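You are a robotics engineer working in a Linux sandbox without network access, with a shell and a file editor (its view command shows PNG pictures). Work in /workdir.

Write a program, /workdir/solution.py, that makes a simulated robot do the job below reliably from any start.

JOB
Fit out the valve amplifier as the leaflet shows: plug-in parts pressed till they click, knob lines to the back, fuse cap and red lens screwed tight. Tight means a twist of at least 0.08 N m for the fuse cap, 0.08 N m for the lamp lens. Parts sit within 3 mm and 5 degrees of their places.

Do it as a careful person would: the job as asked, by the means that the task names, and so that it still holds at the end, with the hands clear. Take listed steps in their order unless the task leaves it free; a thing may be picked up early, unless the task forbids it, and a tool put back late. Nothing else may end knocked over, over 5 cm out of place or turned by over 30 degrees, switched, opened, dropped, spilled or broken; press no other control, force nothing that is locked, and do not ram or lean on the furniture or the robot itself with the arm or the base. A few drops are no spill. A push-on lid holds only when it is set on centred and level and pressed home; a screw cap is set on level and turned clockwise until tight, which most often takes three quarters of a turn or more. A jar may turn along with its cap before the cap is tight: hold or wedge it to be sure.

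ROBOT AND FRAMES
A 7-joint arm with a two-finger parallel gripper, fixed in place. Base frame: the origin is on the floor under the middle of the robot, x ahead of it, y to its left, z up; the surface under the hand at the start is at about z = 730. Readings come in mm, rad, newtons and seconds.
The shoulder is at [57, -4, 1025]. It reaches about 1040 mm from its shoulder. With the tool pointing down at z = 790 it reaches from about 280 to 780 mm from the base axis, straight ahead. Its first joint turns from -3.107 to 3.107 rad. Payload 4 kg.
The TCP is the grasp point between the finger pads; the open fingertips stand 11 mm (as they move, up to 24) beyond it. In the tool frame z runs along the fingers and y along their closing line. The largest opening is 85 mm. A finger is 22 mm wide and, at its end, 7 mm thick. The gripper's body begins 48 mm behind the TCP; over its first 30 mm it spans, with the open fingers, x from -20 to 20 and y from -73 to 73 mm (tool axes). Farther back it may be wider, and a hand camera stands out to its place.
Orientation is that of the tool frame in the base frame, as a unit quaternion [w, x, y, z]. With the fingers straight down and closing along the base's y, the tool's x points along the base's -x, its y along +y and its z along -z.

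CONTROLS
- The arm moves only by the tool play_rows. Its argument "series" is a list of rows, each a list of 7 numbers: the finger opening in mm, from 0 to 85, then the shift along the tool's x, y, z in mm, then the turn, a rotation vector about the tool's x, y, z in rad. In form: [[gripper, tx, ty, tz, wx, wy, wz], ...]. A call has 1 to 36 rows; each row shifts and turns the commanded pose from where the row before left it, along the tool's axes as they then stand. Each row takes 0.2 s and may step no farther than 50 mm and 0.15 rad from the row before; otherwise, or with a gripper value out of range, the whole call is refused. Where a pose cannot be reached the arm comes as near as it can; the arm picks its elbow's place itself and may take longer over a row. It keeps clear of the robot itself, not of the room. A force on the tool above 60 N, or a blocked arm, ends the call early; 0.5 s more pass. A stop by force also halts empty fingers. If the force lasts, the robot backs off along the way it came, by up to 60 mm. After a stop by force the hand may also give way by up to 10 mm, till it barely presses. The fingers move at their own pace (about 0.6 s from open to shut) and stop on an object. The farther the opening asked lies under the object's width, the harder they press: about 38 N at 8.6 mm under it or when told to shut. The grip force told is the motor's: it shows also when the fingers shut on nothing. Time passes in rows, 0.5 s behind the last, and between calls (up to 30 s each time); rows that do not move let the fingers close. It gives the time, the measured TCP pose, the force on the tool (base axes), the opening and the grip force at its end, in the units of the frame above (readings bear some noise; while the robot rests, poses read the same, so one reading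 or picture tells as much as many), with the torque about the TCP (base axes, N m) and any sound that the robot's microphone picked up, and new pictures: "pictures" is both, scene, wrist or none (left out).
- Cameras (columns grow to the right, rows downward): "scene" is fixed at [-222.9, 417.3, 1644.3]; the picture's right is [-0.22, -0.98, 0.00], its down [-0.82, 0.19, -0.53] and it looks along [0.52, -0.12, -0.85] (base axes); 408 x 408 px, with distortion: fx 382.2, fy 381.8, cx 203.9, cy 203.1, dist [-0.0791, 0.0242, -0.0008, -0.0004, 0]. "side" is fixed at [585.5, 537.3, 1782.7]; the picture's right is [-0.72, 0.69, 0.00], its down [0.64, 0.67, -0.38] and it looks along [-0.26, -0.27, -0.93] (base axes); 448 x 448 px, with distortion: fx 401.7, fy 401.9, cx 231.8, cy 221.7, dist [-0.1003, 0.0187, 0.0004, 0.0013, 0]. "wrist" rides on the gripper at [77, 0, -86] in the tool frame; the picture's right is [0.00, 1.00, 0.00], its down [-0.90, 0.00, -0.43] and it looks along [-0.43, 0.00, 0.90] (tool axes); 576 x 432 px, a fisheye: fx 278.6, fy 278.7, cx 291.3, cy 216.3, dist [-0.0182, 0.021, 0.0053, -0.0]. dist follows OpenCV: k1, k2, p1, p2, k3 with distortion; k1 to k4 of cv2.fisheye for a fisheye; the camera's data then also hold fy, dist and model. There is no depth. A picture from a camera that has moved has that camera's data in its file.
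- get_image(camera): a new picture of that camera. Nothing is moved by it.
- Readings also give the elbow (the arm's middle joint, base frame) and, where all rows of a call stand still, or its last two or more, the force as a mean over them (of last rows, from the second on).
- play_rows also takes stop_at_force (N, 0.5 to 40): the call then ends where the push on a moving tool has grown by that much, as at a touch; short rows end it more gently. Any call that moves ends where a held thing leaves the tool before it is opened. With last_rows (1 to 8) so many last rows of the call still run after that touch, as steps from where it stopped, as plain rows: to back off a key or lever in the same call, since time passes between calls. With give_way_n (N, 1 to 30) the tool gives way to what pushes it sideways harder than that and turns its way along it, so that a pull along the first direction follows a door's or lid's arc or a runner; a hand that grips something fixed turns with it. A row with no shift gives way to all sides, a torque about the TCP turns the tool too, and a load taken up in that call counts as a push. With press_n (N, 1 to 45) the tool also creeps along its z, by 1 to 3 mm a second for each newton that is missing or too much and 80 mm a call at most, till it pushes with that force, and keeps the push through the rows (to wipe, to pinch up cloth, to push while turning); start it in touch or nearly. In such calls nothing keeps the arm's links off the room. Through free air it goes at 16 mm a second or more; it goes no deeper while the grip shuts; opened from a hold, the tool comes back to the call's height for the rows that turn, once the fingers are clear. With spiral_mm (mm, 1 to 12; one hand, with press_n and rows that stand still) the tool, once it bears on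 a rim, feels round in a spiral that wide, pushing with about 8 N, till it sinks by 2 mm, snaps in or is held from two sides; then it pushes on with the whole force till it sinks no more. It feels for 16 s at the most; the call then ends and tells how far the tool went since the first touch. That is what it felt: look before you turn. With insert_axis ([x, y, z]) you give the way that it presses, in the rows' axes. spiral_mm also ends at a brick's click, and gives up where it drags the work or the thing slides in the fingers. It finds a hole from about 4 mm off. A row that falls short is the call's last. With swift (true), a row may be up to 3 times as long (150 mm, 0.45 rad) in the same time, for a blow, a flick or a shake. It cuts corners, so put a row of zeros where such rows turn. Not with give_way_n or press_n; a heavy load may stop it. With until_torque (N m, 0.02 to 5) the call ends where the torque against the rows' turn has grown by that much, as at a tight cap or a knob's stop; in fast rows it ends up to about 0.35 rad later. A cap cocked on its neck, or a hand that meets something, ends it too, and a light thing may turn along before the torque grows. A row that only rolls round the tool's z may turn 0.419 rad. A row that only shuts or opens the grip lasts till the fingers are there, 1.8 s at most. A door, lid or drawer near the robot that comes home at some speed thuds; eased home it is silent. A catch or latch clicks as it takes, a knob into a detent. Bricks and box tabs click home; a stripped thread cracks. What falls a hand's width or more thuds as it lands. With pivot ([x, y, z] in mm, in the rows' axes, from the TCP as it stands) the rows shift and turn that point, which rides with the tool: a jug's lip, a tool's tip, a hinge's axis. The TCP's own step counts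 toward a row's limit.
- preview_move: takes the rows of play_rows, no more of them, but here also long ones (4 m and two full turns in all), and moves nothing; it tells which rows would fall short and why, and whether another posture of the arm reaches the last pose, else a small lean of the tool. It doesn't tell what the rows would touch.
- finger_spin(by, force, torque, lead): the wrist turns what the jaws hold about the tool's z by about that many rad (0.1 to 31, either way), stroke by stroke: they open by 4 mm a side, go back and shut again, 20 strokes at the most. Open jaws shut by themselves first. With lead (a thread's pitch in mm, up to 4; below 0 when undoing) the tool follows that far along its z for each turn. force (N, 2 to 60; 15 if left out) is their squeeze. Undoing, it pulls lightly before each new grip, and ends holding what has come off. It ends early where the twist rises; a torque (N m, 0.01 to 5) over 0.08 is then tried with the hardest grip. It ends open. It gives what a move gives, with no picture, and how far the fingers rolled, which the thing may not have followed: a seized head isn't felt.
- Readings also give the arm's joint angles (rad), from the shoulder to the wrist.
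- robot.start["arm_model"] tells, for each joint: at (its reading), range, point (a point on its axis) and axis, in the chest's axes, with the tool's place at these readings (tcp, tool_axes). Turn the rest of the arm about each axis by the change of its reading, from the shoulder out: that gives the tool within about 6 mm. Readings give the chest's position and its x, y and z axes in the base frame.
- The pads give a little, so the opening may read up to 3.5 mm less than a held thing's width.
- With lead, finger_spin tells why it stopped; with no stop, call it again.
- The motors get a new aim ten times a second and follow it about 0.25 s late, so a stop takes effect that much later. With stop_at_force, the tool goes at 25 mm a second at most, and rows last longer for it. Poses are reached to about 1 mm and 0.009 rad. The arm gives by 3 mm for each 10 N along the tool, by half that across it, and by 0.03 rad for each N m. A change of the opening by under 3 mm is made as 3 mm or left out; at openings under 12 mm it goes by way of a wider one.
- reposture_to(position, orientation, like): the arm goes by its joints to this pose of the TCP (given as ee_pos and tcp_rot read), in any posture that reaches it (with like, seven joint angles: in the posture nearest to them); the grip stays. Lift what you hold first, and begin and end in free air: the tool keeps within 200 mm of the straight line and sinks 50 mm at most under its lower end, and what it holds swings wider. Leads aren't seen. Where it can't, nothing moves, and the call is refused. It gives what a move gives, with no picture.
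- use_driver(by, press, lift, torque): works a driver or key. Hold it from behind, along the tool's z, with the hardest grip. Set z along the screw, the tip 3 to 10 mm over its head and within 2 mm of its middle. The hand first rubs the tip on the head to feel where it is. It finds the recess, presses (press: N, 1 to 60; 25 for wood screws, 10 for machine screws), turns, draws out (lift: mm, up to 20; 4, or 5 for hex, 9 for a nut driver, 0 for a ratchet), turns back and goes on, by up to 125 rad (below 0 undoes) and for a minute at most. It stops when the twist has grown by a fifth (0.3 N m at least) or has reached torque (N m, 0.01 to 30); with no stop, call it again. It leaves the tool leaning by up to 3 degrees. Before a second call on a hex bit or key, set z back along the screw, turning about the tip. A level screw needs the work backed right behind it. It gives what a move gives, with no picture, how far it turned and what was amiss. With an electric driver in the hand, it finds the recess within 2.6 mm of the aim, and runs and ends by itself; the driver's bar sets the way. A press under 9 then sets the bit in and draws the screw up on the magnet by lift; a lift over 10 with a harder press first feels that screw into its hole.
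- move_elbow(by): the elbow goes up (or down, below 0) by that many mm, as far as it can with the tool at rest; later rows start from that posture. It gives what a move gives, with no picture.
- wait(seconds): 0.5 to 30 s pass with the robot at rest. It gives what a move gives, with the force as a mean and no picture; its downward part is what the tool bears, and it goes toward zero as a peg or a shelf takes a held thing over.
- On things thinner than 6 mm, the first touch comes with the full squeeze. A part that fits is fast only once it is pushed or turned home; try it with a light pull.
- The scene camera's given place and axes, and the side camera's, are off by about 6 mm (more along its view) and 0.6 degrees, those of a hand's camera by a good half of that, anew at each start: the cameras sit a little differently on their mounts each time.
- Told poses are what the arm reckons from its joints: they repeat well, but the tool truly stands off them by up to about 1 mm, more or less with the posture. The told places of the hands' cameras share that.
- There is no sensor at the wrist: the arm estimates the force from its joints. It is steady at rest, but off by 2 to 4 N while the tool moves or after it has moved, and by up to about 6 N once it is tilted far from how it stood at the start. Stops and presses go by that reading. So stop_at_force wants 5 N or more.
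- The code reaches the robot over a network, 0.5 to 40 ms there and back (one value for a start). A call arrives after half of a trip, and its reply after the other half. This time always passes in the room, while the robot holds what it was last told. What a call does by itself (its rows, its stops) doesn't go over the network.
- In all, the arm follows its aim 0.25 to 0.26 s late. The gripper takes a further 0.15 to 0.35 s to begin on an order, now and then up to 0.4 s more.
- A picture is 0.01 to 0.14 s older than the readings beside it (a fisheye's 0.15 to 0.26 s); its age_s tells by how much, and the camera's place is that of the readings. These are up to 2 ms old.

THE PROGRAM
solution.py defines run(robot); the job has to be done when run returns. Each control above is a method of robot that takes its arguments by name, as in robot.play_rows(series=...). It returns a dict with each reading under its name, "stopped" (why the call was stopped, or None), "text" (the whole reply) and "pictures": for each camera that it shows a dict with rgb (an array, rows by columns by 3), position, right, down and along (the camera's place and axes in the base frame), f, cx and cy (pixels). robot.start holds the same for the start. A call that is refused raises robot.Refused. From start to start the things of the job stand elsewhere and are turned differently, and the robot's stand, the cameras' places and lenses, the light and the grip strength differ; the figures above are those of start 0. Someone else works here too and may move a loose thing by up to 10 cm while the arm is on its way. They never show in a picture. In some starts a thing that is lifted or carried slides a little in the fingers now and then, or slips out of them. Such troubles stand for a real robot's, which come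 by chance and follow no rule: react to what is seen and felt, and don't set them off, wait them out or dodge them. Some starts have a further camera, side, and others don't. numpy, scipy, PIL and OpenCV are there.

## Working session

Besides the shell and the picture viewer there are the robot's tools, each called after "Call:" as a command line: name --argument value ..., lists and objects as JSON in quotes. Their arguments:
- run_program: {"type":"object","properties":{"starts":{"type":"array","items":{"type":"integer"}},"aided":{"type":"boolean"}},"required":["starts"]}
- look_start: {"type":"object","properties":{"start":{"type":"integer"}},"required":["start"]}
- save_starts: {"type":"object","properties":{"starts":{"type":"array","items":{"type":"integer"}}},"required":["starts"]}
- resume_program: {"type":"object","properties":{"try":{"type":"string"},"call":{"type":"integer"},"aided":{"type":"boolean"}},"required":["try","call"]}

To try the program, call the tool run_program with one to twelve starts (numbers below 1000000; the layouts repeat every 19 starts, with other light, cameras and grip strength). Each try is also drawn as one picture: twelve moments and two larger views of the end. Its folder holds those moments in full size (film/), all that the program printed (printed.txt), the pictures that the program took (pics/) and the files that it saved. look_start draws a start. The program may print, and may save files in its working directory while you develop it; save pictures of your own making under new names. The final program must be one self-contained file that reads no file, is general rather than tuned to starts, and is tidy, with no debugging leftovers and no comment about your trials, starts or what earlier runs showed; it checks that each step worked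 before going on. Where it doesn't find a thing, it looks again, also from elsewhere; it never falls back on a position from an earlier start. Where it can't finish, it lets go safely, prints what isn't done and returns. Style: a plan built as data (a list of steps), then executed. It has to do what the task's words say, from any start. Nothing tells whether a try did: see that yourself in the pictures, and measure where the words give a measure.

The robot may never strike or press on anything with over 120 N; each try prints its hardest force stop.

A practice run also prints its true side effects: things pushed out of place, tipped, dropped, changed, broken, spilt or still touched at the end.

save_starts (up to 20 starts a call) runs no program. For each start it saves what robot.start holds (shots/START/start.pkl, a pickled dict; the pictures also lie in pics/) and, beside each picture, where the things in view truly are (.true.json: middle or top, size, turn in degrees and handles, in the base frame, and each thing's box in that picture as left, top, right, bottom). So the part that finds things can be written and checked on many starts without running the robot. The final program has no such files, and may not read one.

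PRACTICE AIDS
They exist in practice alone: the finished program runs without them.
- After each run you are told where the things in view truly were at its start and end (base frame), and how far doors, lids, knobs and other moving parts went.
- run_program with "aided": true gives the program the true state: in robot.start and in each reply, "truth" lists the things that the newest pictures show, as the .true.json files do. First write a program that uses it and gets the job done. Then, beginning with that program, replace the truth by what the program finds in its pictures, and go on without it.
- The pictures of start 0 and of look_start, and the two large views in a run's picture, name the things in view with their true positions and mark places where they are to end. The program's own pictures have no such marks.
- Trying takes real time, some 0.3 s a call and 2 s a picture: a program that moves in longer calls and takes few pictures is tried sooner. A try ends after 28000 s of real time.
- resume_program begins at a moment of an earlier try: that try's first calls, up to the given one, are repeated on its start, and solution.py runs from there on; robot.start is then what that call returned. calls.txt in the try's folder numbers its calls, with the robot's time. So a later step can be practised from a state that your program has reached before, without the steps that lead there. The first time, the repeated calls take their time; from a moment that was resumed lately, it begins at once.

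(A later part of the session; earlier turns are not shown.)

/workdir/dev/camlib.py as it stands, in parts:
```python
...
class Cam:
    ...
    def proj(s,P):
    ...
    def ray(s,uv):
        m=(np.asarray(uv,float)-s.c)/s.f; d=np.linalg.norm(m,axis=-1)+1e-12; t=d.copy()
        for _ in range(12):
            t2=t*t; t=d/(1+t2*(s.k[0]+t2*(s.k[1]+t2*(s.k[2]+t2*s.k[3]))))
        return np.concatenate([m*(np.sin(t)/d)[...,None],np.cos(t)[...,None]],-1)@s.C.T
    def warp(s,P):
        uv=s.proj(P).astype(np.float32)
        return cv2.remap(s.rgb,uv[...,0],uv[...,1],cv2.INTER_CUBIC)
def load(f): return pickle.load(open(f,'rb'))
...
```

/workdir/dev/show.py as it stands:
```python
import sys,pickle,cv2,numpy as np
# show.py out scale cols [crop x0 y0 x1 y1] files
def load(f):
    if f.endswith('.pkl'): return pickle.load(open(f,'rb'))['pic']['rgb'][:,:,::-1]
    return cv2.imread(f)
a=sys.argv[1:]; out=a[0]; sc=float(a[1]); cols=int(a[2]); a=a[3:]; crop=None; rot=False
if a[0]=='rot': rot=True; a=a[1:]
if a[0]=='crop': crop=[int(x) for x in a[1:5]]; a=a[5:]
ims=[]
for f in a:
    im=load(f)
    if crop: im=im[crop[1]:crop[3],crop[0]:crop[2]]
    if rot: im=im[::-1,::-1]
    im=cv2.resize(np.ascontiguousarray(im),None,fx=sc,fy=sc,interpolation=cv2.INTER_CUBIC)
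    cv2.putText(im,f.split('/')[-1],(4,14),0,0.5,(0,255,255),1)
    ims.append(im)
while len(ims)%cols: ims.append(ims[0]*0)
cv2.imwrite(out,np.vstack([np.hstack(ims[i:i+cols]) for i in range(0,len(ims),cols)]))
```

Call:
run_program --starts '[4]'

```text
start 4: the program ran to its end; ended at 168 s after 159 calls; force stops 0; side effects: none; picture: runs/006_start4/film.png
truly, at the start (base frame, mm): fuse middle [442.0, 495.0, 758.0], turned -90.0 degrees; small valve middle [582.0, 570.0, 740.0], turned 91.0 degrees; valve shield middle [631.0, -50.0, 756.0], turned 2.0 degrees; small valve middle [742.0, 471.0, 752.0], turned -61.0 degrees; valve shield middle [702.0, -130.0, 756.0], turned 69.0 degrees; small valve middle [475.0, 614.0, 741.0], turned -90.0 degrees; valve shield middle [560.0, -181.0, 756.0], turned 76.0 degrees; power valve middle [575.0, 500.0, 790.0], turned -90.0 degrees; power valve middle [602.0, 354.0, 758.0], turned 9.0 degrees; rectifier valve middle [648.0, 458.0, 799.0], turned -90.0 degrees; smoothing capacitor middle [628.0, -119.0, 760.0], turned -83.0 degrees; smoothing capacitor middle [656.0, -195.0, 759.0], turned 159.0 degrees; pilot lamp middle [390.0, 409.0, 748.0], turned -108.0 degrees; fuse cap middle [515.0, -170.0, 753.0], turned -90.0 degrees; lamp lens middle [448.0, -170.0, 757.0], turned -90.0 degrees; control knob middle [448.0, -58.0, 751.0], turned -65.0 degrees
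truly, at the end (base frame, mm): small valve middle [582.0, 570.0, 740.0], turned 91.0 degrees; valve shield middle [631.0, -50.0, 756.0], turned 2.0 degrees; small valve middle [742.0, 471.0, 752.0], turned -61.0 degrees; valve shield middle [702.0, -130.0, 756.0], turned 69.0 degrees; small valve middle [475.0, 614.0, 741.0], turned -90.0 degrees; valve shield middle [560.0, -181.0, 756.0], turned 76.0 degrees; power valve middle [575.0, 500.0, 790.0], turned -90.0 degrees; power valve middle [602.0, 354.0, 758.0], turned 9.0 degrees; rectifier valve middle [648.0, 458.0, 799.0], turned -90.0 degrees; smoothing capacitor middle [628.0, -119.0, 760.0], turned -83.0 degrees; smoothing capacitor middle [656.0, -195.0, 759.0], turned 159.0 degrees; pilot lamp middle [390.0, 409.0, 748.0], turned -108.0 degrees; fuse cap middle [515.0, -170.0, 753.0], turned -90.0 degrees; lamp lens middle [448.0, -170.0, 757.0], turned -90.0 degrees; control knob middle [448.0, -58.0, 751.0], turned -65.0 degrees; control knob middle [448.0, -114.0, 751.0], turned -130.0 degrees
0.0, 0.0, 1.0]]
stopped in row 18: the force on the tool changed by as much as was asked; the commanded pose now lies on the row's line, as far along as the tool got
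[470.7, 439.2, 778.9] [-1.6, -0.7, 2.0]
STOP stopped in row 20: the force on the tool changed by as much as was asked; the commanded pose now lies on the row's line, as far along as the tool got
table t: 134.2
ee_pos: [449.8, -260.6, 754.0]
tcp_rot: [-0.002, -0.001, 1.0, -0.002]
wrist_force: [-0.2, 1.0, 2.0]
moment: [-0.05, -0.04, 0.14]
finger_gap: 0.0
gripper_force: 31.3
joint angles: [-1.274, 1.497, -1.569, 1.751, 1.501, 1.56, 2.667]
elbow: [172.1, -404.1, 1061.9]
joints allow a turn about the tool's z of: [6.283, -0.349]
chest position: [0.1, 0.0, 1024.9]
chest axes: [[1.0, 0.0, 0.0], [0.0, 1.0, 0.0], [0.0, 0.0, 1.0]]
stopped in row 20: the force on the tool changed by as much as was asked; the commanded pose now lies on the row's line, as far along as the tool got
[450.0, -260.8, 754.0] [-0.1, 0.8, 2.0]
[ 221.12  523.65 1280.96]
t: 146.1
ee_pos: [163.1, 577.5, 1203.9]
tcp_rot: [-0.153, -0.368, 0.846, 0.354]
wrist_force: [0.6, -0.6, -0.5]
moment: [0.3, -0.01, 0.06]
finger_gap: 84.9
gripper_force: 0.0
joint angles: [0.485, 0.801, -1.457, 1.014, 0.276, 1.316, 2.379]
elbow: [328.1, 129.0, 1321.9]
chest position: [0.1, 0.0, 1024.9]
chest axes: [[1.0, 0.0001, 0.0], [-0.0001, 1.0, 0.0], [0.0, 0.0, 1.0]]
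t: 160.7
ee_pos: [164.2, 577.4, 1203.8]
tcp_rot: [-0.142, 0.858, -0.338, -0.361]
wrist_force: [-0.3, 1.3, -0.6]
moment: [-0.05, -0.08, 0.01]
finger_gap: 84.9
gripper_force: 0.1
joint angles: [0.78, 0.504, -0.447, 1.031, -0.545, 1.386, -1.869]
elbow: [206.9, 137.0, 1395.1]
chest position: [0.1, 0.0, 1024.9]
chest axes: [[1.0, 0.0, 0.0], [0.0, 1.0, 0.0], [0.0, 0.0, 1.0]]
t: 163.0
ee_pos: [164.2, 577.4, 1203.8]
tcp_rot: [-0.142, 0.858, -0.338, -0.361]
wrist_force: [-0.3, 1.4, -0.4]
moment: [-0.09, -0.09, 0.04]
finger_gap: 84.9
gripper_force: 0.0
joint angles: [0.78, 0.504, -0.447, 1.03, -0.545, 1.386, -1.868]
elbow: [206.9, 137.0, 1395.1]
chest position: [0.1, 0.0, 1024.9]
chest axes: [[1.0, 0.0, 0.0], [0.0, 1.0, 0.0], [0.0, 0.0, 1.0]]
t: 165.9
ee_pos: [164.2, 577.4, 1203.8]
tcp_rot: [-0.142, 0.858, -0.338, -0.361]
wrist_force: [-0.2, 1.3, -0.7]
moment: [-0.06, -0.05, 0.03]
finger_gap: 40.0
gripper_force: 0.1
joint angles: [0.78, 0.504, -0.447, 1.03, -0.545, 1.386, -1.868]
elbow: [206.9, 137.0, 1395.1]
chest position: [0.1, 0.0, 1024.9]
chest axes: [[1.0, 0.0, 0.0], [0.0, 1.0, 0.0], [0.0, 0.0, 1.0]]
```

```bash
cd /workdir; ls runs; cat runs/*/printed.txt | tail -0; cat $(ls -d runs/* | tail -1)/printed.txt | grep -v chest
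```

```text
002_start1
003_start4
004_start4
006_start4
0 [600. 240. 915.] [ 0.5 -0.1  0.5] [0.005, 0.99, -1.042, 1.101, 0.813, 1.443, 2.257]
1 [600. 100. 915.] [ 0.  -0.2 -0.2] [-0.316, 0.934, -1.098, 1.295, 0.819, 1.381, 2.391]
2 [590.9  261.52 915.  ] [-0.3  -0.42 -0.5 ] [0.019, 1.051, -1.182, 1.096, 0.935, 1.51, 2.953]
3 [590.9  121.52 915.  ] [ 0.2  -0.72 -0.7 ] [-0.33, 1.061, -1.358, 1.314, 1.03, 1.52, 3.026]
4 [570.02 270.   915.  ] [ 11.48 -98.8   41.2 ] [-0.159, 1.365, -2.005, 1.223, 1.51, 2.046, 3.063]
5 [570.02 130.   915.  ] [ 8.78 39.4  43.9 ] [-0.162, 1.358, -2.005, 1.234, 1.504, 2.049, 3.061]
6 [550.01 262.37 915.  ] [ 26.79 -90.97  44.4 ] [-0.161, 1.358, -2.005, 1.241, 1.499, 2.047, 3.06]
7 [550.01 122.37 915.  ] [24.19 48.63 44.2 ] [-0.169, 1.36, -2.007, 1.264, 1.497, 2.042, 3.061]
8 [586.21 265.24 915.  ] [ 0.49  1.06 -0.5 ] [-0.002, 1.279, -1.665, 1.107, 1.346, 1.78, 2.995]
9 [586.21 125.24 915.  ] [1.09 0.76 0.2 ] [-0.276, 1.417, -1.951, 1.316, 1.504, 1.979, 3.061]
10 [590.9  218.48 915.  ] [ 0.3  -0.38  0.1 ] [-0.117, 1.159, -1.461, 1.175, 1.143, 1.635, 1.295]
11 [590.9   78.48 915.  ] [-0.7  -0.98 -0.8 ] [-0.436, 1.138, -1.506, 1.351, 1.14, 1.607, 1.433]
12 [570.02 210.   915.  ] [-0.22 -1.1  -0.2 ] [-0.155, 1.063, -1.346, 1.286, 1.021, 1.52, 0.515]
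13 [570.02  70.   915.  ] [ 0.88  0.5  -0.2 ] [-0.475, 1.056, -1.417, 1.424, 1.037, 1.517, 0.679]
14 [550.01 217.63 915.  ] [0.19 0.37 0.7 ] [-0.131, 0.969, -1.216, 1.347, 0.899, 1.419, -0.206]
15 [550.01  77.63 915.  ] [-0.01  0.27 -0.2 ] [-0.469, 0.939, -1.283, 1.501, 0.906, 1.388, -0.035]
16 [543.11 270.   878.11] [ 0.29  0.2  -0.51] [-0.079, 1.166, -1.508, 1.716, 1.555, 1.482, 1.494] None
17 [543.11 170.   878.11] [ 0.79  0.2  -0.31] [-0.358, 1.161, -1.58, 1.895, 1.555, 1.431, 1.581] None
18 [543.11  70.   878.11] [ 0.39  0.5  -0.51] [-0.628, 1.175, -1.635, 1.991, 1.553, 1.396, 1.735] None
t: 90.4
ee_pos: [519.4, 170.4, 899.8]
tcp_rot: [0.001, 0.0, 1.0, 0.0]
wrist_force: [-0.3, -2.1, 0.9]
mean force: [0.2, -1.84, 1.09]
moment: [0.31, -0.02, 0.08]
finger_gap: 0.0
gripper_force: 31.2
joint angles: [-0.309, 1.192, -1.623, 1.552, 1.194, 1.625, 1.878]
elbow: [427.0, -128.9, 1185.8]
joints allow a turn about the tool's z of: [6.283, -1.222]
STOP stopped in row 5: the force on the tool changed by as much as was asked; the commanded pose now lies on the row's line, as far along as the tool got
chassis t: 95.2
ee_pos: [555.3, 175.6, 817.1]
tcp_rot: [-0.002, 0.0, 1.0, -0.001]
wrist_force: [-0.1, 0.0, 1.2]
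moment: [0.08, -0.11, 0.24]
finger_gap: 0.0
gripper_force: 31.2
joint angles: [-0.271, 1.326, -1.511, 1.497, 1.319, 1.534, 1.925]
elbow: [449.2, -119.0, 1133.0]
joints allow a turn about the tool's z of: [6.283, -1.047]
stopped in row 5: the force on the tool changed by as much as was asked; the commanded pose now lies on the row's line, as far along as the tool got
[555.4, 175.6, 817.1] [-0.2, 0.2, 0.9]
STOP stopped in row 6: the force on the tool changed by as much as was asked; the commanded pose now lies on the row's line, as far along as the tool got
chassis2 t: 101.7
ee_pos: [520.1, 60.0, 817.0]
tcp_rot: [0.0, 0.0, 1.0, 0.0]
wrist_force: [-1.3, 0.2, 1.6]
moment: [0.05, -0.3, 0.09]
finger_gap: 0.0
gripper_force: 29.4
joint angles: [-0.569, 1.318, -1.559, 1.733, 1.321, 1.518, 1.986]
elbow: [396.0, -228.0, 1137.1]
joints allow a turn about the tool's z of: [6.283, -1.047]
stopped in row 6: the force on the tool changed by as much as was asked; the commanded pose now lies on the row's line, as far along as the tool got
[520.2, 60.0, 817.0] [-1.4, 0.2, 1.4]
STOP stopped in row 13: the force on the tool changed by as much as was asked; the commanded pose now lies on the row's line, as far along as the tool got
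mat t: 110.0
ee_pos: [440.1, 169.7, 766.0]
tcp_rot: [0.0, 0.0, 1.0, 0.0]
wrist_force: [-1.7, 0.7, 1.6]
moment: [-0.04, -0.31, 0.1]
finger_gap: 0.0
gripper_force: 29.3
joint angles: [-0.323, 1.328, -1.443, 1.93, 1.384, 1.368, 1.569]
elbow: [441.9, -138.9, 1131.9]
joints allow a turn about the tool's z of: [6.283, -1.396]
stopped in row 13: the force on the tool changed by as much as was asked; the commanded pose now lies on the row's line, as far along as the tool got
[440.1, 169.7, 766.0] [-1.8, 0.7, 1.2]
STOP stopped in row 18: the force on the tool changed by as much as was asked; the commanded pose now lies on the row's line, as far along as the tool got
rack t: 120.3
ee_pos: [470.5, 439.0, 778.9]
tcp_rot: [-0.002, -0.001, 1.0, -0.002]
wrist_force: [-1.8, -0.9, 2.5]
moment: [0.09, -0.28, 0.04]
finger_gap: 0.0
gripper_force: 31.3
joint angles: [0.342, 1.358, -1.353, 1.192, 1.288, 1.456, 1.648]
elbow: [450.0, 127.8, 1119.9]
joints allow a turn about the tool's z of: [5.934, -1.396]
stopped in row 18: the force on the tool changed by as much as was asked; the commanded pose now lies on the row's line, as far along as the tool got
[470.7, 439.2, 778.9] [-1.6, -0.7, 2.0]
STOP stopped in row 20: the force on the tool changed by as much as was asked; the commanded pose now lies on the row's line, as far along as the tool got
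table t: 134.2
ee_pos: [449.8, -260.6, 754.0]
tcp_rot: [-0.002, -0.001, 1.0, -0.002]
wrist_force: [-0.2, 1.0, 2.0]
moment: [-0.05, -0.04, 0.14]
finger_gap: 0.0
gripper_force: 31.3
joint angles: [-1.274, 1.497, -1.569, 1.751, 1.501, 1.56, 2.667]
elbow: [172.1, -404.1, 1061.9]
joints allow a turn about the tool's z of: [6.283, -0.349]
stopped in row 20: the force on the tool changed by as much as was asked; the commanded pose now lies on the row's line, as far along as the tool got
[450.0, -260.8, 754.0] [-0.1, 0.8, 2.0]
[ 221.12  523.65 1280.96]
t: 146.1
ee_pos: [163.1, 577.5, 1203.9]
tcp_rot: [-0.153, -0.368, 0.846, 0.354]
wrist_force: [0.6, -0.6, -0.5]
moment: [0.3, -0.01, 0.06]
finger_gap: 84.9
gripper_force: 0.0
joint angles: [0.485, 0.801, -1.457, 1.014, 0.276, 1.316, 2.379]
elbow: [328.1, 129.0, 1321.9]
t: 160.7
ee_pos: [164.2, 577.4, 1203.8]
tcp_rot: [-0.142, 0.858, -0.338, -0.361]
wrist_force: [-0.3, 1.3, -0.6]
moment: [-0.05, -0.08, 0.01]
finger_gap: 84.9
gripper_force: 0.1
joint angles: [0.78, 0.504, -0.447, 1.031, -0.545, 1.386, -1.869]
elbow: [206.9, 137.0, 1395.1]
t: 163.0
ee_pos: [164.2, 577.4, 1203.8]
tcp_rot: [-0.142, 0.858, -0.338, -0.361]
wrist_force: [-0.3, 1.4, -0.4]
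moment: [-0.09, -0.09, 0.04]
finger_gap: 84.9
gripper_force: 0.0
joint angles: [0.78, 0.504, -0.447, 1.03, -0.545, 1.386, -1.868]
elbow: [206.9, 137.0, 1395.1]
t: 165.9
ee_pos: [164.2, 577.4, 1203.8]
tcp_rot: [-0.142, 0.858, -0.338, -0.361]
wrist_force: [-0.2, 1.3, -0.7]
moment: [-0.06, -0.05, 0.03]
finger_gap: 40.0
gripper_force: 0.1
joint angles: [0.78, 0.504, -0.447, 1.03, -0.545, 1.386, -1.868]
elbow: [206.9, 137.0, 1395.1]
```

```bash
cd /workdir; R=runs/006_start4; python3 dev/show.py v/a.png 2.2 2 $R/g{0,1,2,3}.pkl; python3 dev/show.py v/b.png 1 3 $R/gw{1,2,3}.pkl
```

```text
(no output)
```

View /workdir/v/a.png

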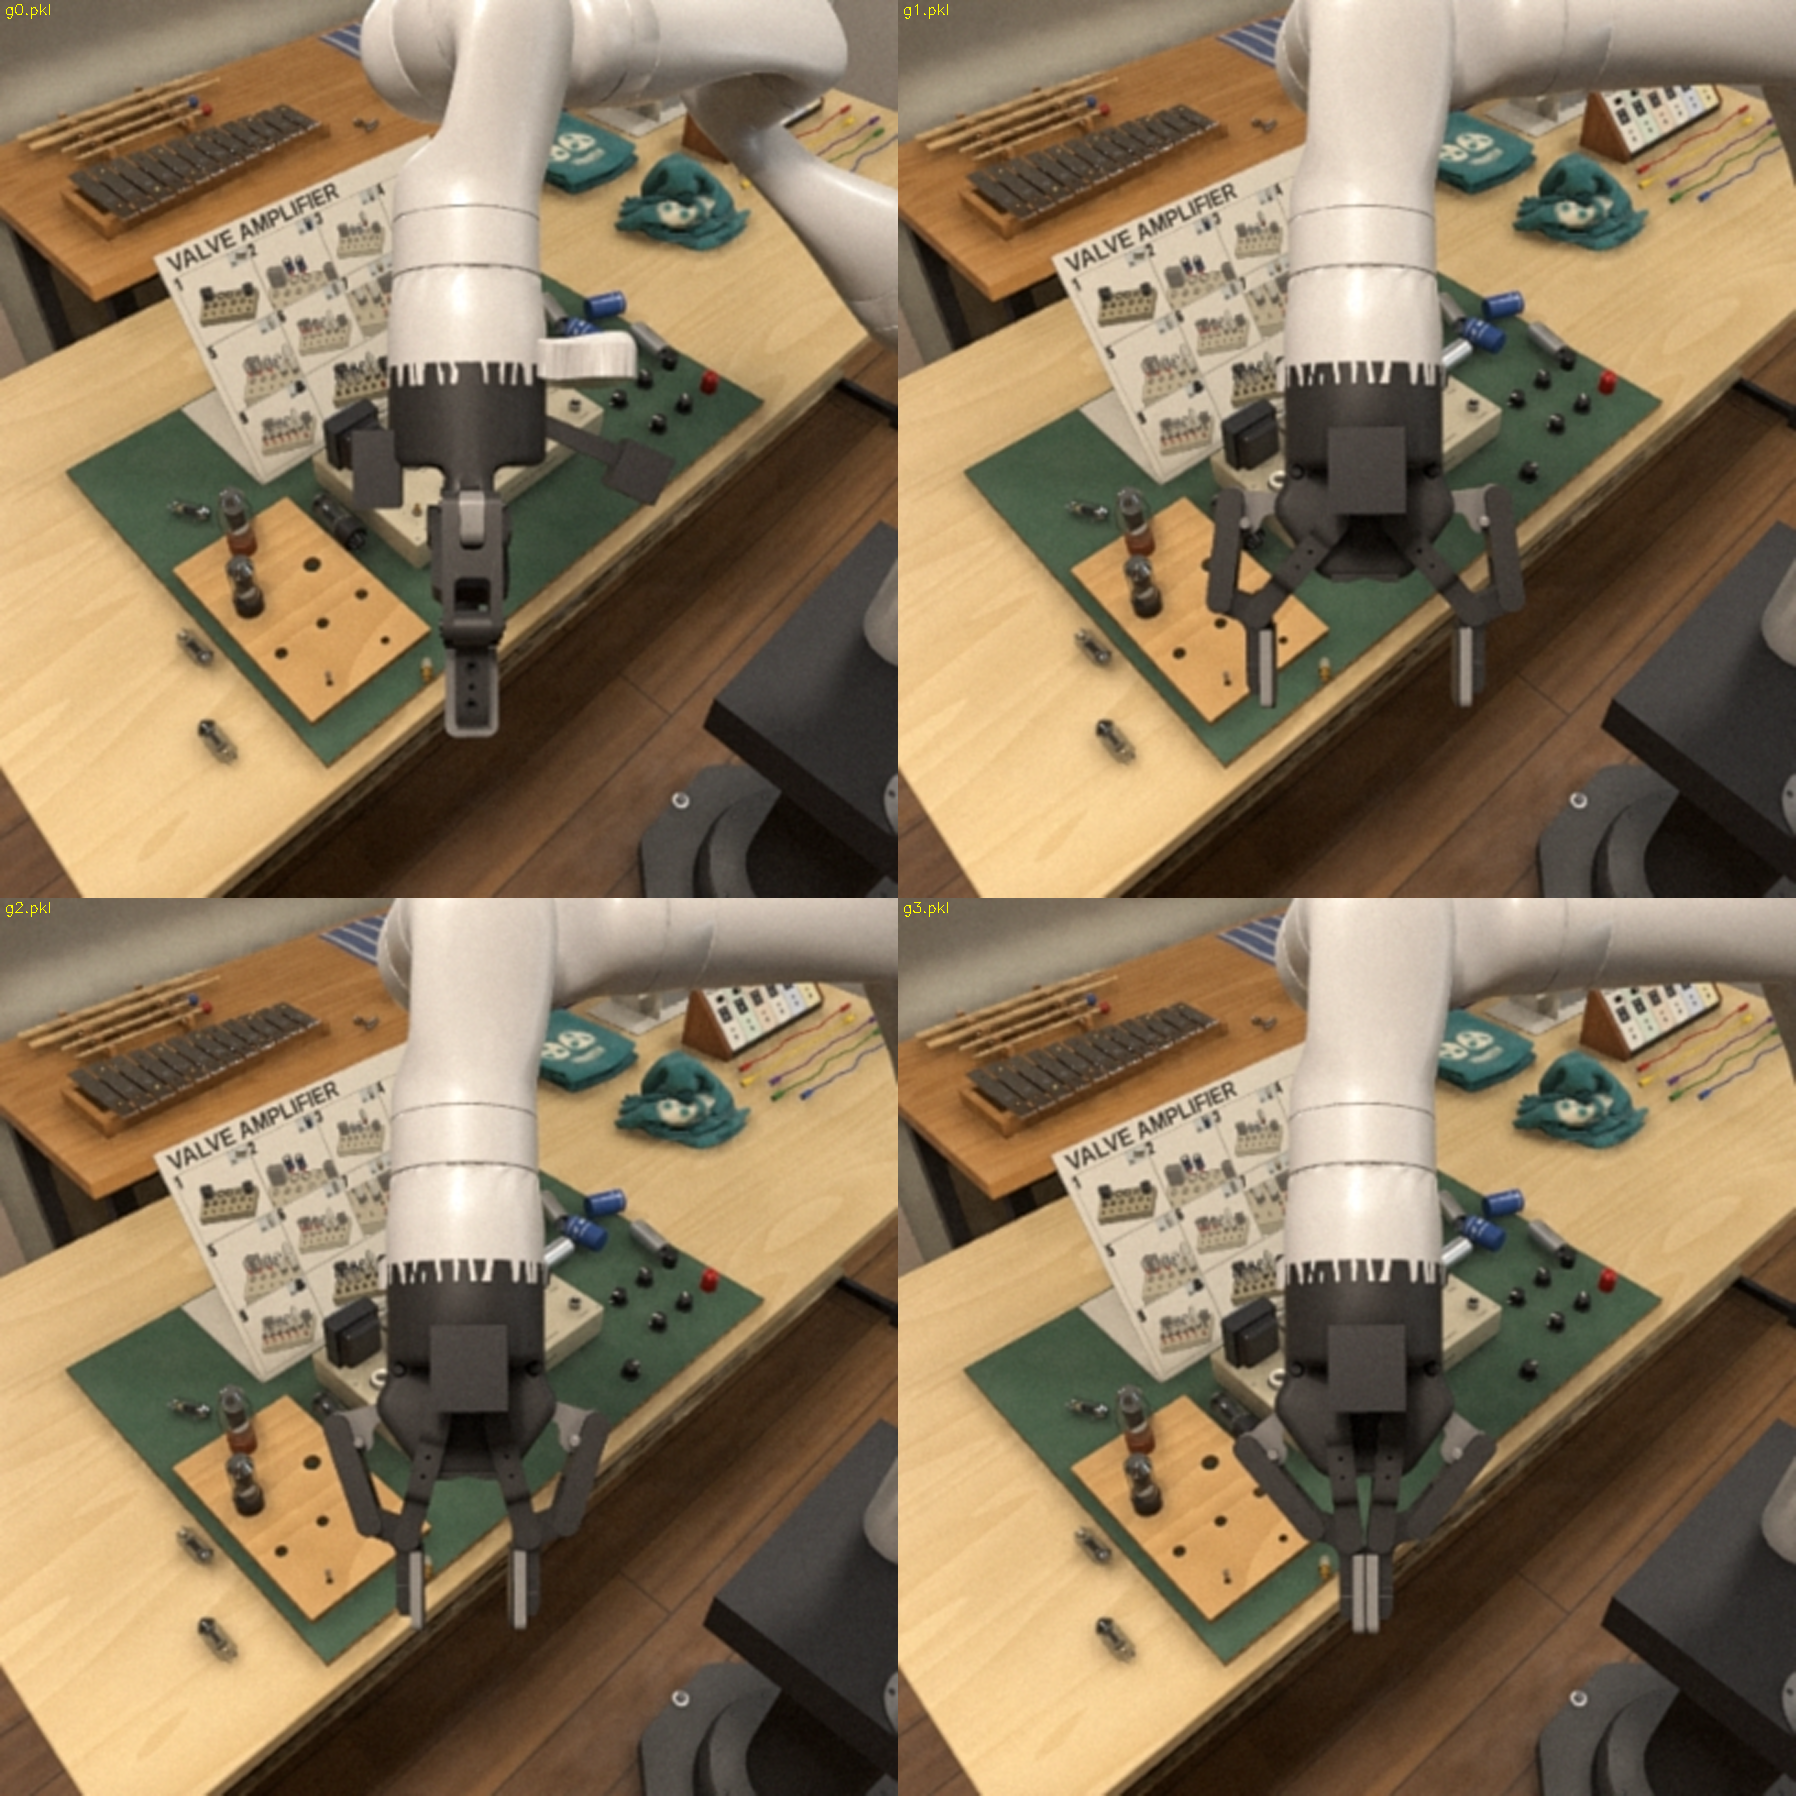

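View /workdir/v/b.png

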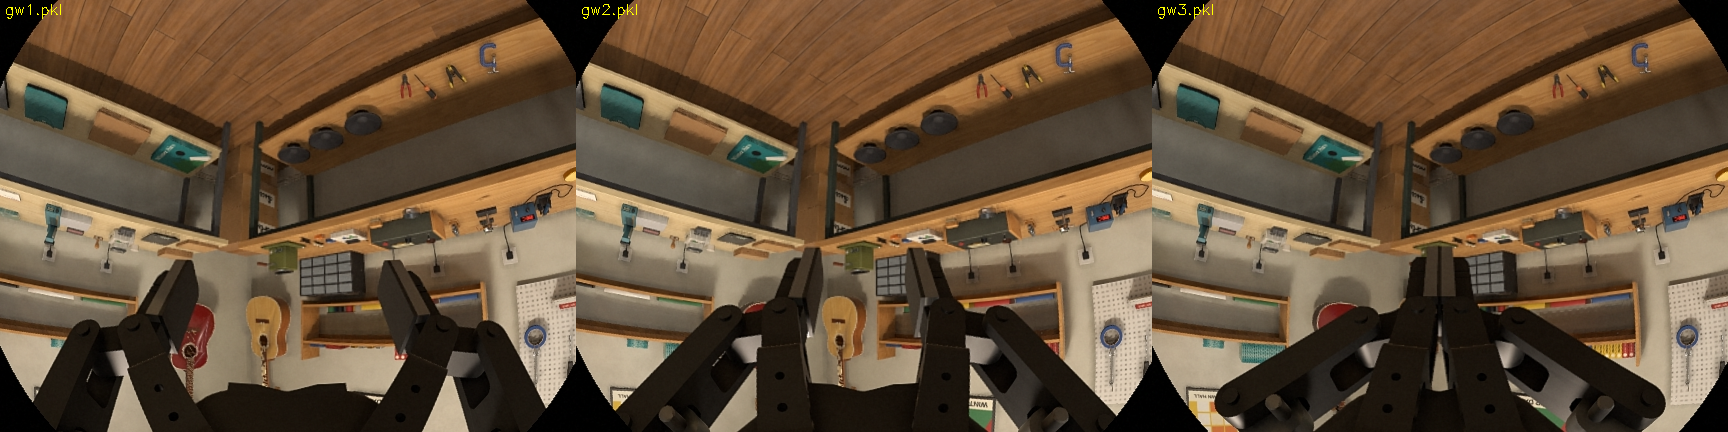

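```bash
cd /workdir; python3 - <<'EOF'
import sys; sys.path.insert(0,'dev')
from camlib import *
R='runs/006_start4/'
ims=[]
for n,ax in [('g0',0),('g1',1),('g2',1),('g3',1)]:
    d=load(R+n+'.pkl'); c=Cam(d['pic'])
    a,z=np.meshgrid(np.arange(-80,110,0.4) if ax==0 else np.arange(-95,95,0.4),np.arange(-330,40,0.4))
    P=d['p']+a[...,None]*d['R'][:,ax]+z[...,None]*d['R'][:,2]
    im=np.clip(255*(c.warp(P)[:,:,::-1]/255.)**0.7,0,255).astype(np.uint8).copy()
    for v in range(-80,110,20):
        x=int((v-a.min())/0.4); cv2.line(im,(x,0),(x,2000),(0,255,0) if v==0 else (255,200,0),1); cv2.putText(im,str(v),(x,12),0,0.4,(0,0,255))
    for v in range(-320,40,20):
        y=int((v+330)/0.4); cv2.line(im,(0,y),(2000,y),(0,255,0) if v==0 else (255,200,0),1); cv2.putText(im,str(v),(0,y),0,0.4,(0,0,255))
    ims.append(im)
cv2.imwrite('v/a.png',np.hstack(ims))
EOF
python3 dev/show.py v/b.png 1.6 2 crop 0 0 576 330 runs/006_start4/c{01,12,16,21}.pkl
```

```text
(no output)
```

View /workdir/v/a.png

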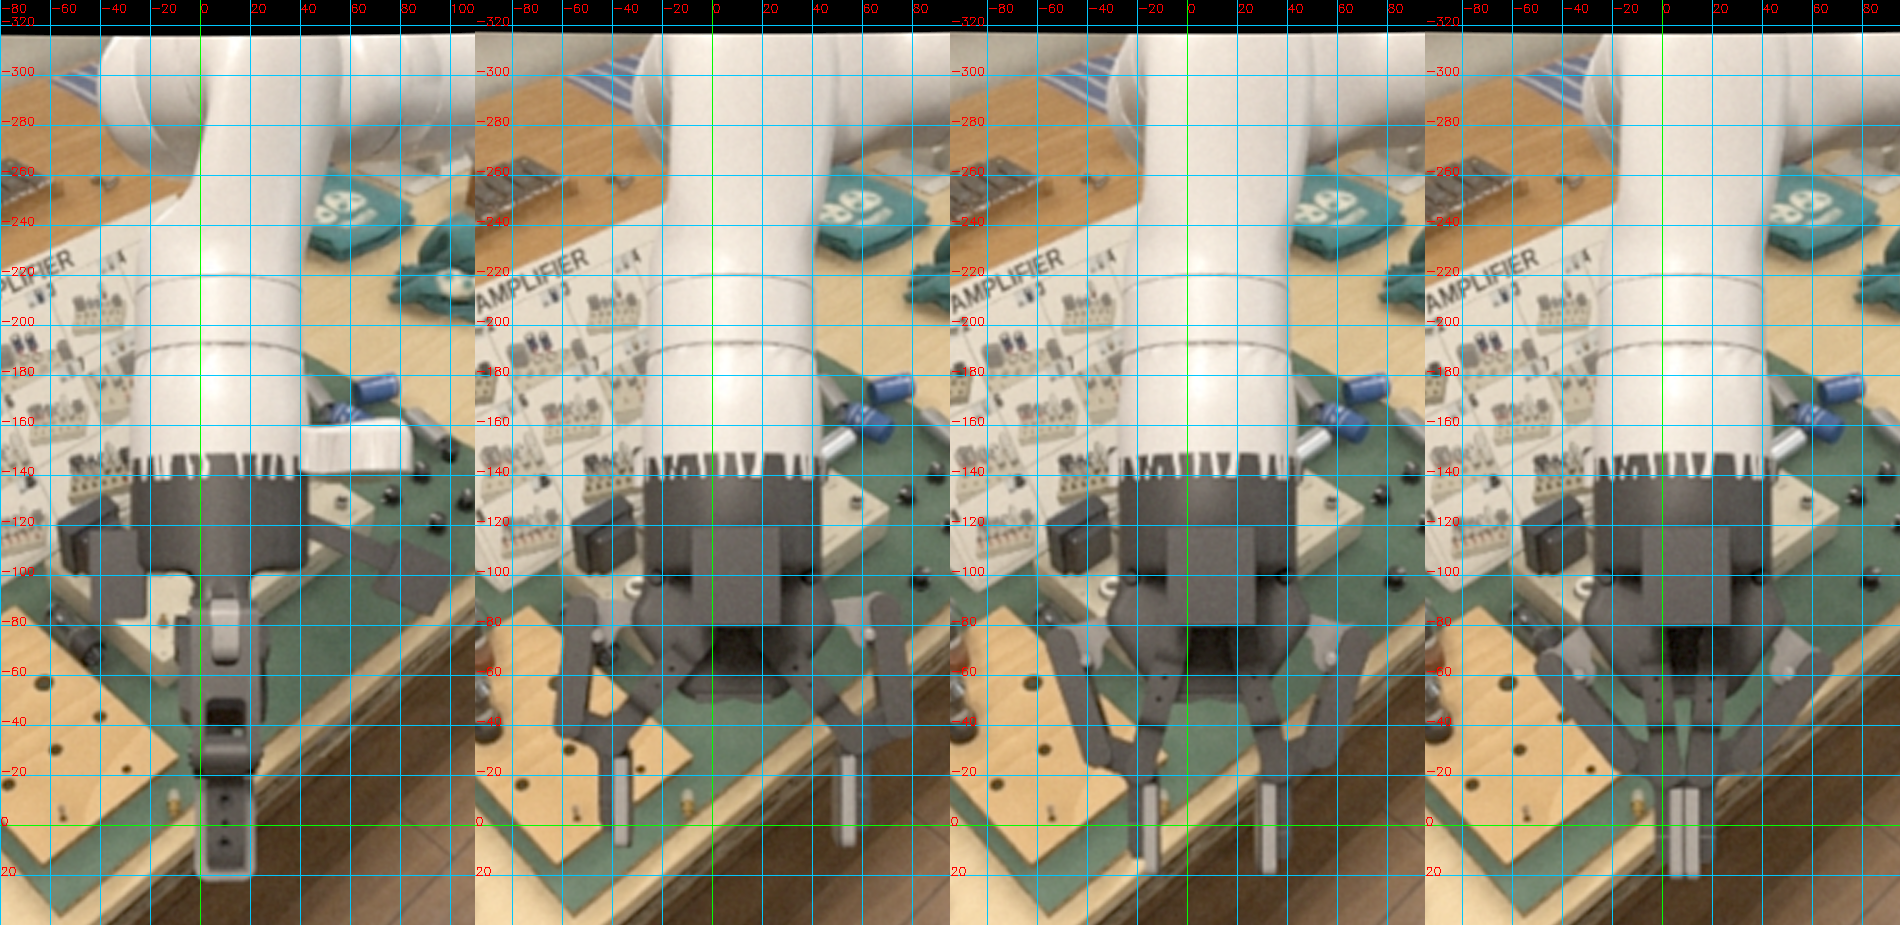

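View /workdir/v/b.png

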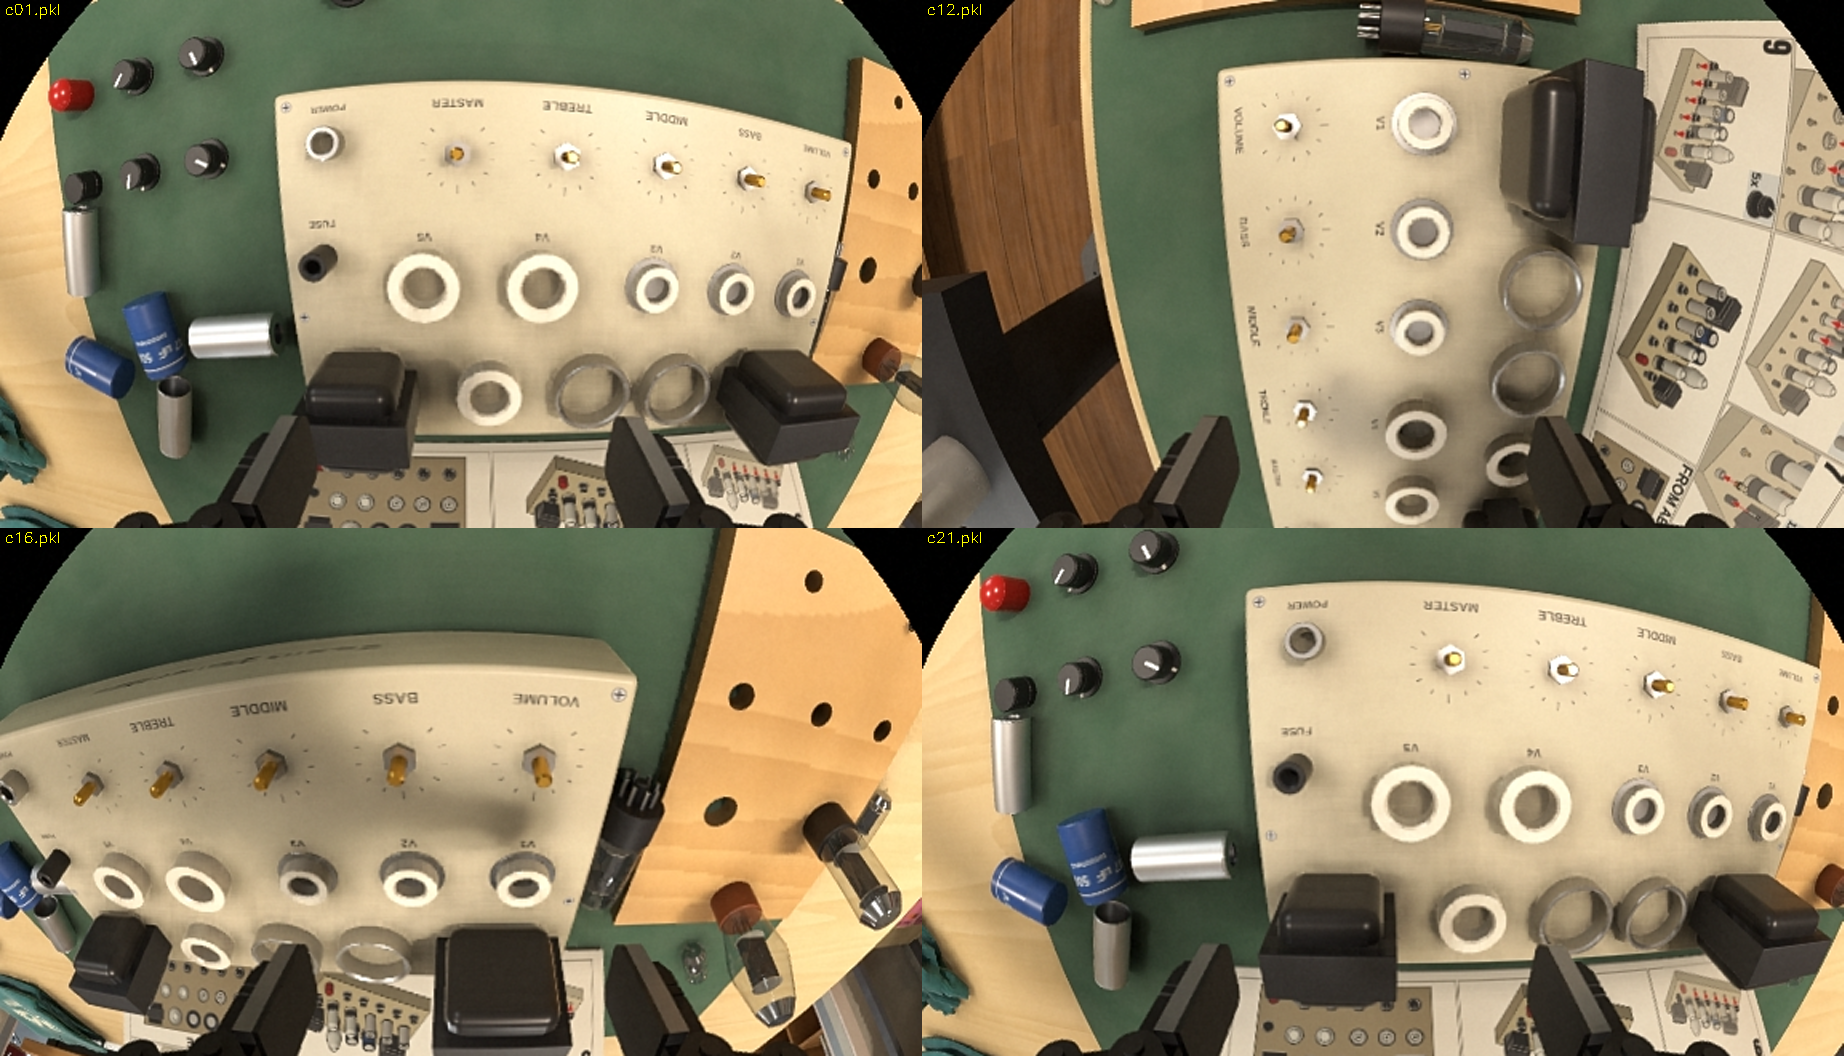

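```bash
cd /workdir; cat > dev/fit0.py <<'EOF'
import sys,glob; sys.path.insert(0,'dev')
from camlib import *
from scipy.optimize import least_squares
np.set_printoptions(precision=2,suppress=True,linewidth=200)
D=[load(f) for f in sorted(glob.glob('runs/006_start4/c*.pkl')) if f[-6:-4] not in('05','06','07')]
# name: x,y,z,r,polarity(+1 bright inside)
F={'V1':[592,298,803,11.5,1],'V2':[592,246,803,11.5,1],'V3':[592,194,803,11.5,1],'V4':[592,132,805,17,1],'V5':[592,74,805,17,1],'RE':[652,108,805,17,1],
 'h1':[504,490,755,7,-1],'h2':[504,440,755,7,-1],'h3':[504,540,755,7,-1],'h4':[575,415,755,10,-1],'h5':[442,430,755,5,-1]}
# first guess from one view
d=D[1]; c=Cam(d['pic'])
def at(c,uv,z): r=c.ray(np.array(uv,float)); return c.p+r*(z-c.p[2])/r[2]
for n,uv,z in [('V1',(801,296),803),('V2',(735,293),803),('V3',(656,290),803),('V4',(542,288),805),('V5',(423,287),805),('RE',(489,397),805),('h2',(873,179),755),('h4',(868,270),755),('h5',(899,103),755),('h1',(913,190),755)]:
    F[n][:3]=at(c,np.array(uv)/1.6,z)
F['h3'][:3]=2*np.array(F['h1'][:3])-F['h2'][:3]
names=list(F); X=np.array([F[n][:4] for n in names],float); pol=[F[n][4] for n in names]
he=np.zeros(6); off=np.zeros((len(D),3))
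def measure(c,x,pol,w):
    a=np.arange(48)*2*np.pi/48; s=np.linspace(-w,w,33); u=np.stack([np.cos(a),np.sin(a),0*a],-1)
    P=x[:3]+u[:,None]*(x[3]+s)[None,:,None]
    uv=c.proj(P)
    if (uv[...,0].min()<25 or uv[...,0].max()>550 or uv[...,1].min()<5 or uv[...,1].max()>250): return None
    im=c.warp(P).astype(np.float32); g=im[...,2] if pol>0 else im[...,0]
    g=cv2.GaussianBlur(g,(0,0),sigmaX=1.5,sigmaY=0.5); dg=-np.gradient(g,axis=1)*pol
    k=np.clip(dg.argmax(1),1,31); i=np.arange(48); y0,y1,y2=dg[i,k-1],dg[i,k],dg[i,k+1]
    t=s[k]+(s[1]-s[0])*np.clip(0.5*(y0-y2)/(y0-2*y1+y2-1e-6),-1,1)
    ok=y1/(s[1]-s[0])>8
    if ok.sum()<30: return None
    return c.proj(x[:3]+u*(x[3]+t)[:,None])[ok]
def cams(he,off):
    cs=[Cam(d['pic'],he[:3],he[3:]) for d in D]
    for c,o in zip(cs,off): c.p=c.p+o
    return cs
for it,(w,use) in enumerate([(4,[0,1,15,16,17,18]),(4,[0,1,2,3,7,8,12,13,14,15,16,17,18]),(5,None),(4,None),(3,None),(2,None),(1.5,None)]):
    cs=cams(he,off); obs=[]
    for i,c in enumerate(cs):
        if use and i not in use: continue
        for j in range(len(names)):
            m=measure(c,X[j],pol[j],w)
            if m is not None: obs.append((i,j,c.ray(m)@c.C))
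    def res(v):
        he=v[:6]; Xv=v[6:6+X.size].reshape(-1,4); o=v[6+X.size:].reshape(-1,3); cs=cams(he,o); r=[]
        for i,j,q in obs:
            d=q@cs[i].C.T; P=cs[i].p+d*((Xv[j,2]-cs[i].p[2])/d[:,2])[:,None]
            r.append(np.hypot(*(P[:,:2]-Xv[j,:2]).T)-Xv[j,3])
        r=np.concatenate(r); r=np.sign(r)*np.sqrt(2*0.09*np.log1p(r*r/0.09)) if it>2 else np.sign(r)*np.sqrt(2*np.log1p(r*r))
        return np.concatenate([r,he[:3]/10,he[3:]*50,o.ravel()*(3 if it>2 else 10),(Xv[6:,2]-755)*5,(Xv-X).ravel()*.02])
    s=least_squares(res,np.concatenate([he,X.ravel(),off.ravel()]),max_nfev=12,x_scale=np.concatenate([[1,1,1,.005,.005,.005],np.ones(X.size+off.size)]))
    he=s.x[:6]; X=s.x[6:6+X.size].reshape(-1,4); off=s.x[6+X.size:].reshape(-1,3)
    print(it,len(obs),he[:3],np.degrees(he[3:]),np.std(s.fun))
for n,x in zip(names,X): print(n,x)
print(off.T)
pickle.dump((he,off),open('dev/he4.pkl','wb'))
EOF
time python3 dev/fit0.py
```

```text
0 44 [ 0.55  0.6  -0.19] [ 0.24  0.32 -0.02] 0.23476323808934224
1 81 [ 1.11  0.47 -0.34] [ 0.01  0.33 -0.06] 0.30361470013088165
2 108 [ 1.1   0.38 -0.39] [ 0.01  0.35 -0.06] 0.38144992076788575
3 108 [ 1.05  0.52 -0.28] [ 0.06  0.36 -0.05] 0.23989191025126835
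4 110 [ 1.07  0.57 -0.3 ] [ 0.06  0.35 -0.05] 0.2393907283997579
5 111 [ 1.09  0.56 -0.32] [ 0.06  0.35 -0.05] 0.24373426947621935
6 111 [ 1.1   0.52 -0.29] [ 0.05  0.35 -0.06] 0.24687471875073952
V1 [586.85 297.32 801.78  11.86]
V2 [586.79 247.24 801.82  11.85]
V3 [586.86 197.31 801.62  11.89]
V4 [586.79 137.26 804.62  16.86]
V5 [586.72  81.26 804.61  16.86]
RE [646.75 113.16 804.67  16.86]
h1 [505.07 454.46 755.01   7.25]
h2 [505.02 399.46 755.     7.24]
h3 [505.09 509.4  755.     7.22]
h4 [574.94 414.28 754.98  10.7 ]
h5 [442.07 419.53 755.06   5.15]
[[-0.01  0.22  0.08  0.    0.02 -0.06  0.05  0.27 -0.07 -0.12  0.17  0.13 -0.15 -0.08 -0.17 -0.01 -0.15 -0.1  -0.02]
 [ 0.15 -0.03  0.17  0.02  0.02 -0.16 -0.03 -0.23  0.01 -0.1   0.1   0.01  0.11  0.01 -0.22 -0.05  0.18 -0.12  0.15]
 [-0.12 -0.16  0.18  0.02  0.02  0.29 -0.03 -0.24 -0.13  0.02 -0.09 -0.08  0.04  0.2   0.04 -0.15 -0.01  0.05  0.07]]
real	0m17.363s
user	0m27.195s
sys	0m0.283s
```

```bash
cd /workdir; cat > dev/k4.py <<'EOF'
import sys,glob; sys.path.insert(0,'dev')
from camlib import *
he,_=pickle.load(open('dev/he4.pkl','rb'))
def cam(f): return Cam(load(f)['pic'],he[:3],he[3:])
O=np.array([586.8,167.3])
def W(u,v,z): return np.stack(np.broadcast_arrays(O[0]+v,O[1]-u,z+0*u),-1)
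def K(P): return np.array([O[1]-P[1],P[0]-O[0],P[2]])
def rect(c,u0,u1,v0,v1,z,s=0.25,grid=10):
    u,v=np.meshgrid(np.arange(u0,u1,s),np.arange(v1,v0,-s))
    im=c.warp(W(u,v,z))[:,:,::-1].copy()
    for a in range(int(np.ceil(u0/grid))*grid,int(u1),grid):
        x=int(round((a-u0)/s)); cv2.line(im,(x,0),(x,8),(0,0,255),1); cv2.putText(im,str(a),(x-10,20),0,0.35,(0,0,255))
        for b in range(int(np.ceil(v0/grid))*grid,int(v1),grid): im[min(int(round((v1-b)/s)),len(im)-1),x]=(255,0,255)
    for b in range(int(np.ceil(v0/grid))*grid,int(v1),grid):
        y=int(round((v1-b)/s)); cv2.line(im,(0,y),(8,y),(0,0,255),1); cv2.putText(im,str(b),(10,y+4),0,0.35,(0,0,255))
    return im
EOF
python3 - <<'EOF'
import sys; sys.path.insert(0,'dev')
from k4 import *
R='runs/006_start4/'
cs=[cam(f) for f in sorted(glob.glob(R+'c*.pkl')) if f[-6:-4] not in('05','06','07')]
u,v=np.meshgrid(np.arange(-170,170,.2),np.arange(105,-105,-.2))
st=[]
for c in cs:
    uv=c.proj(W(u,v,793.)); im=c.warp(W(u,v,793.)).astype(np.float32); im[(uv[...,1]>250)|(uv[...,1]<2)|(uv[...,0]<30)|(uv[...,0]>545)]=np.nan; st.append(im[::1,::1].astype(np.float16))
m=np.zeros(st[0].shape,np.uint8)
for r in range(0,m.shape[0],100): m[r:r+100]=np.nan_to_num(np.nanmedian(np.array([s[r:r+100] for s in st],np.float32),0))
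im=m[:,:,::-1].copy()
for a in range(-160,170,10):
    x=int((a+170)*5); cv2.putText(im,str(a),(x-10,12),0,0.35,(0,0,255))
    for b in range(-100,101,10): cv2.circle(im,(x,int((105-b)*5)),1,(255,0,255))
for b in range(-100,101,10): cv2.putText(im,str(b),(0,int((105-b)*5)+4),0,0.35,(0,0,255))
cv2.imwrite('v/a.png',im)
EOF
```

```text
(no output)
```

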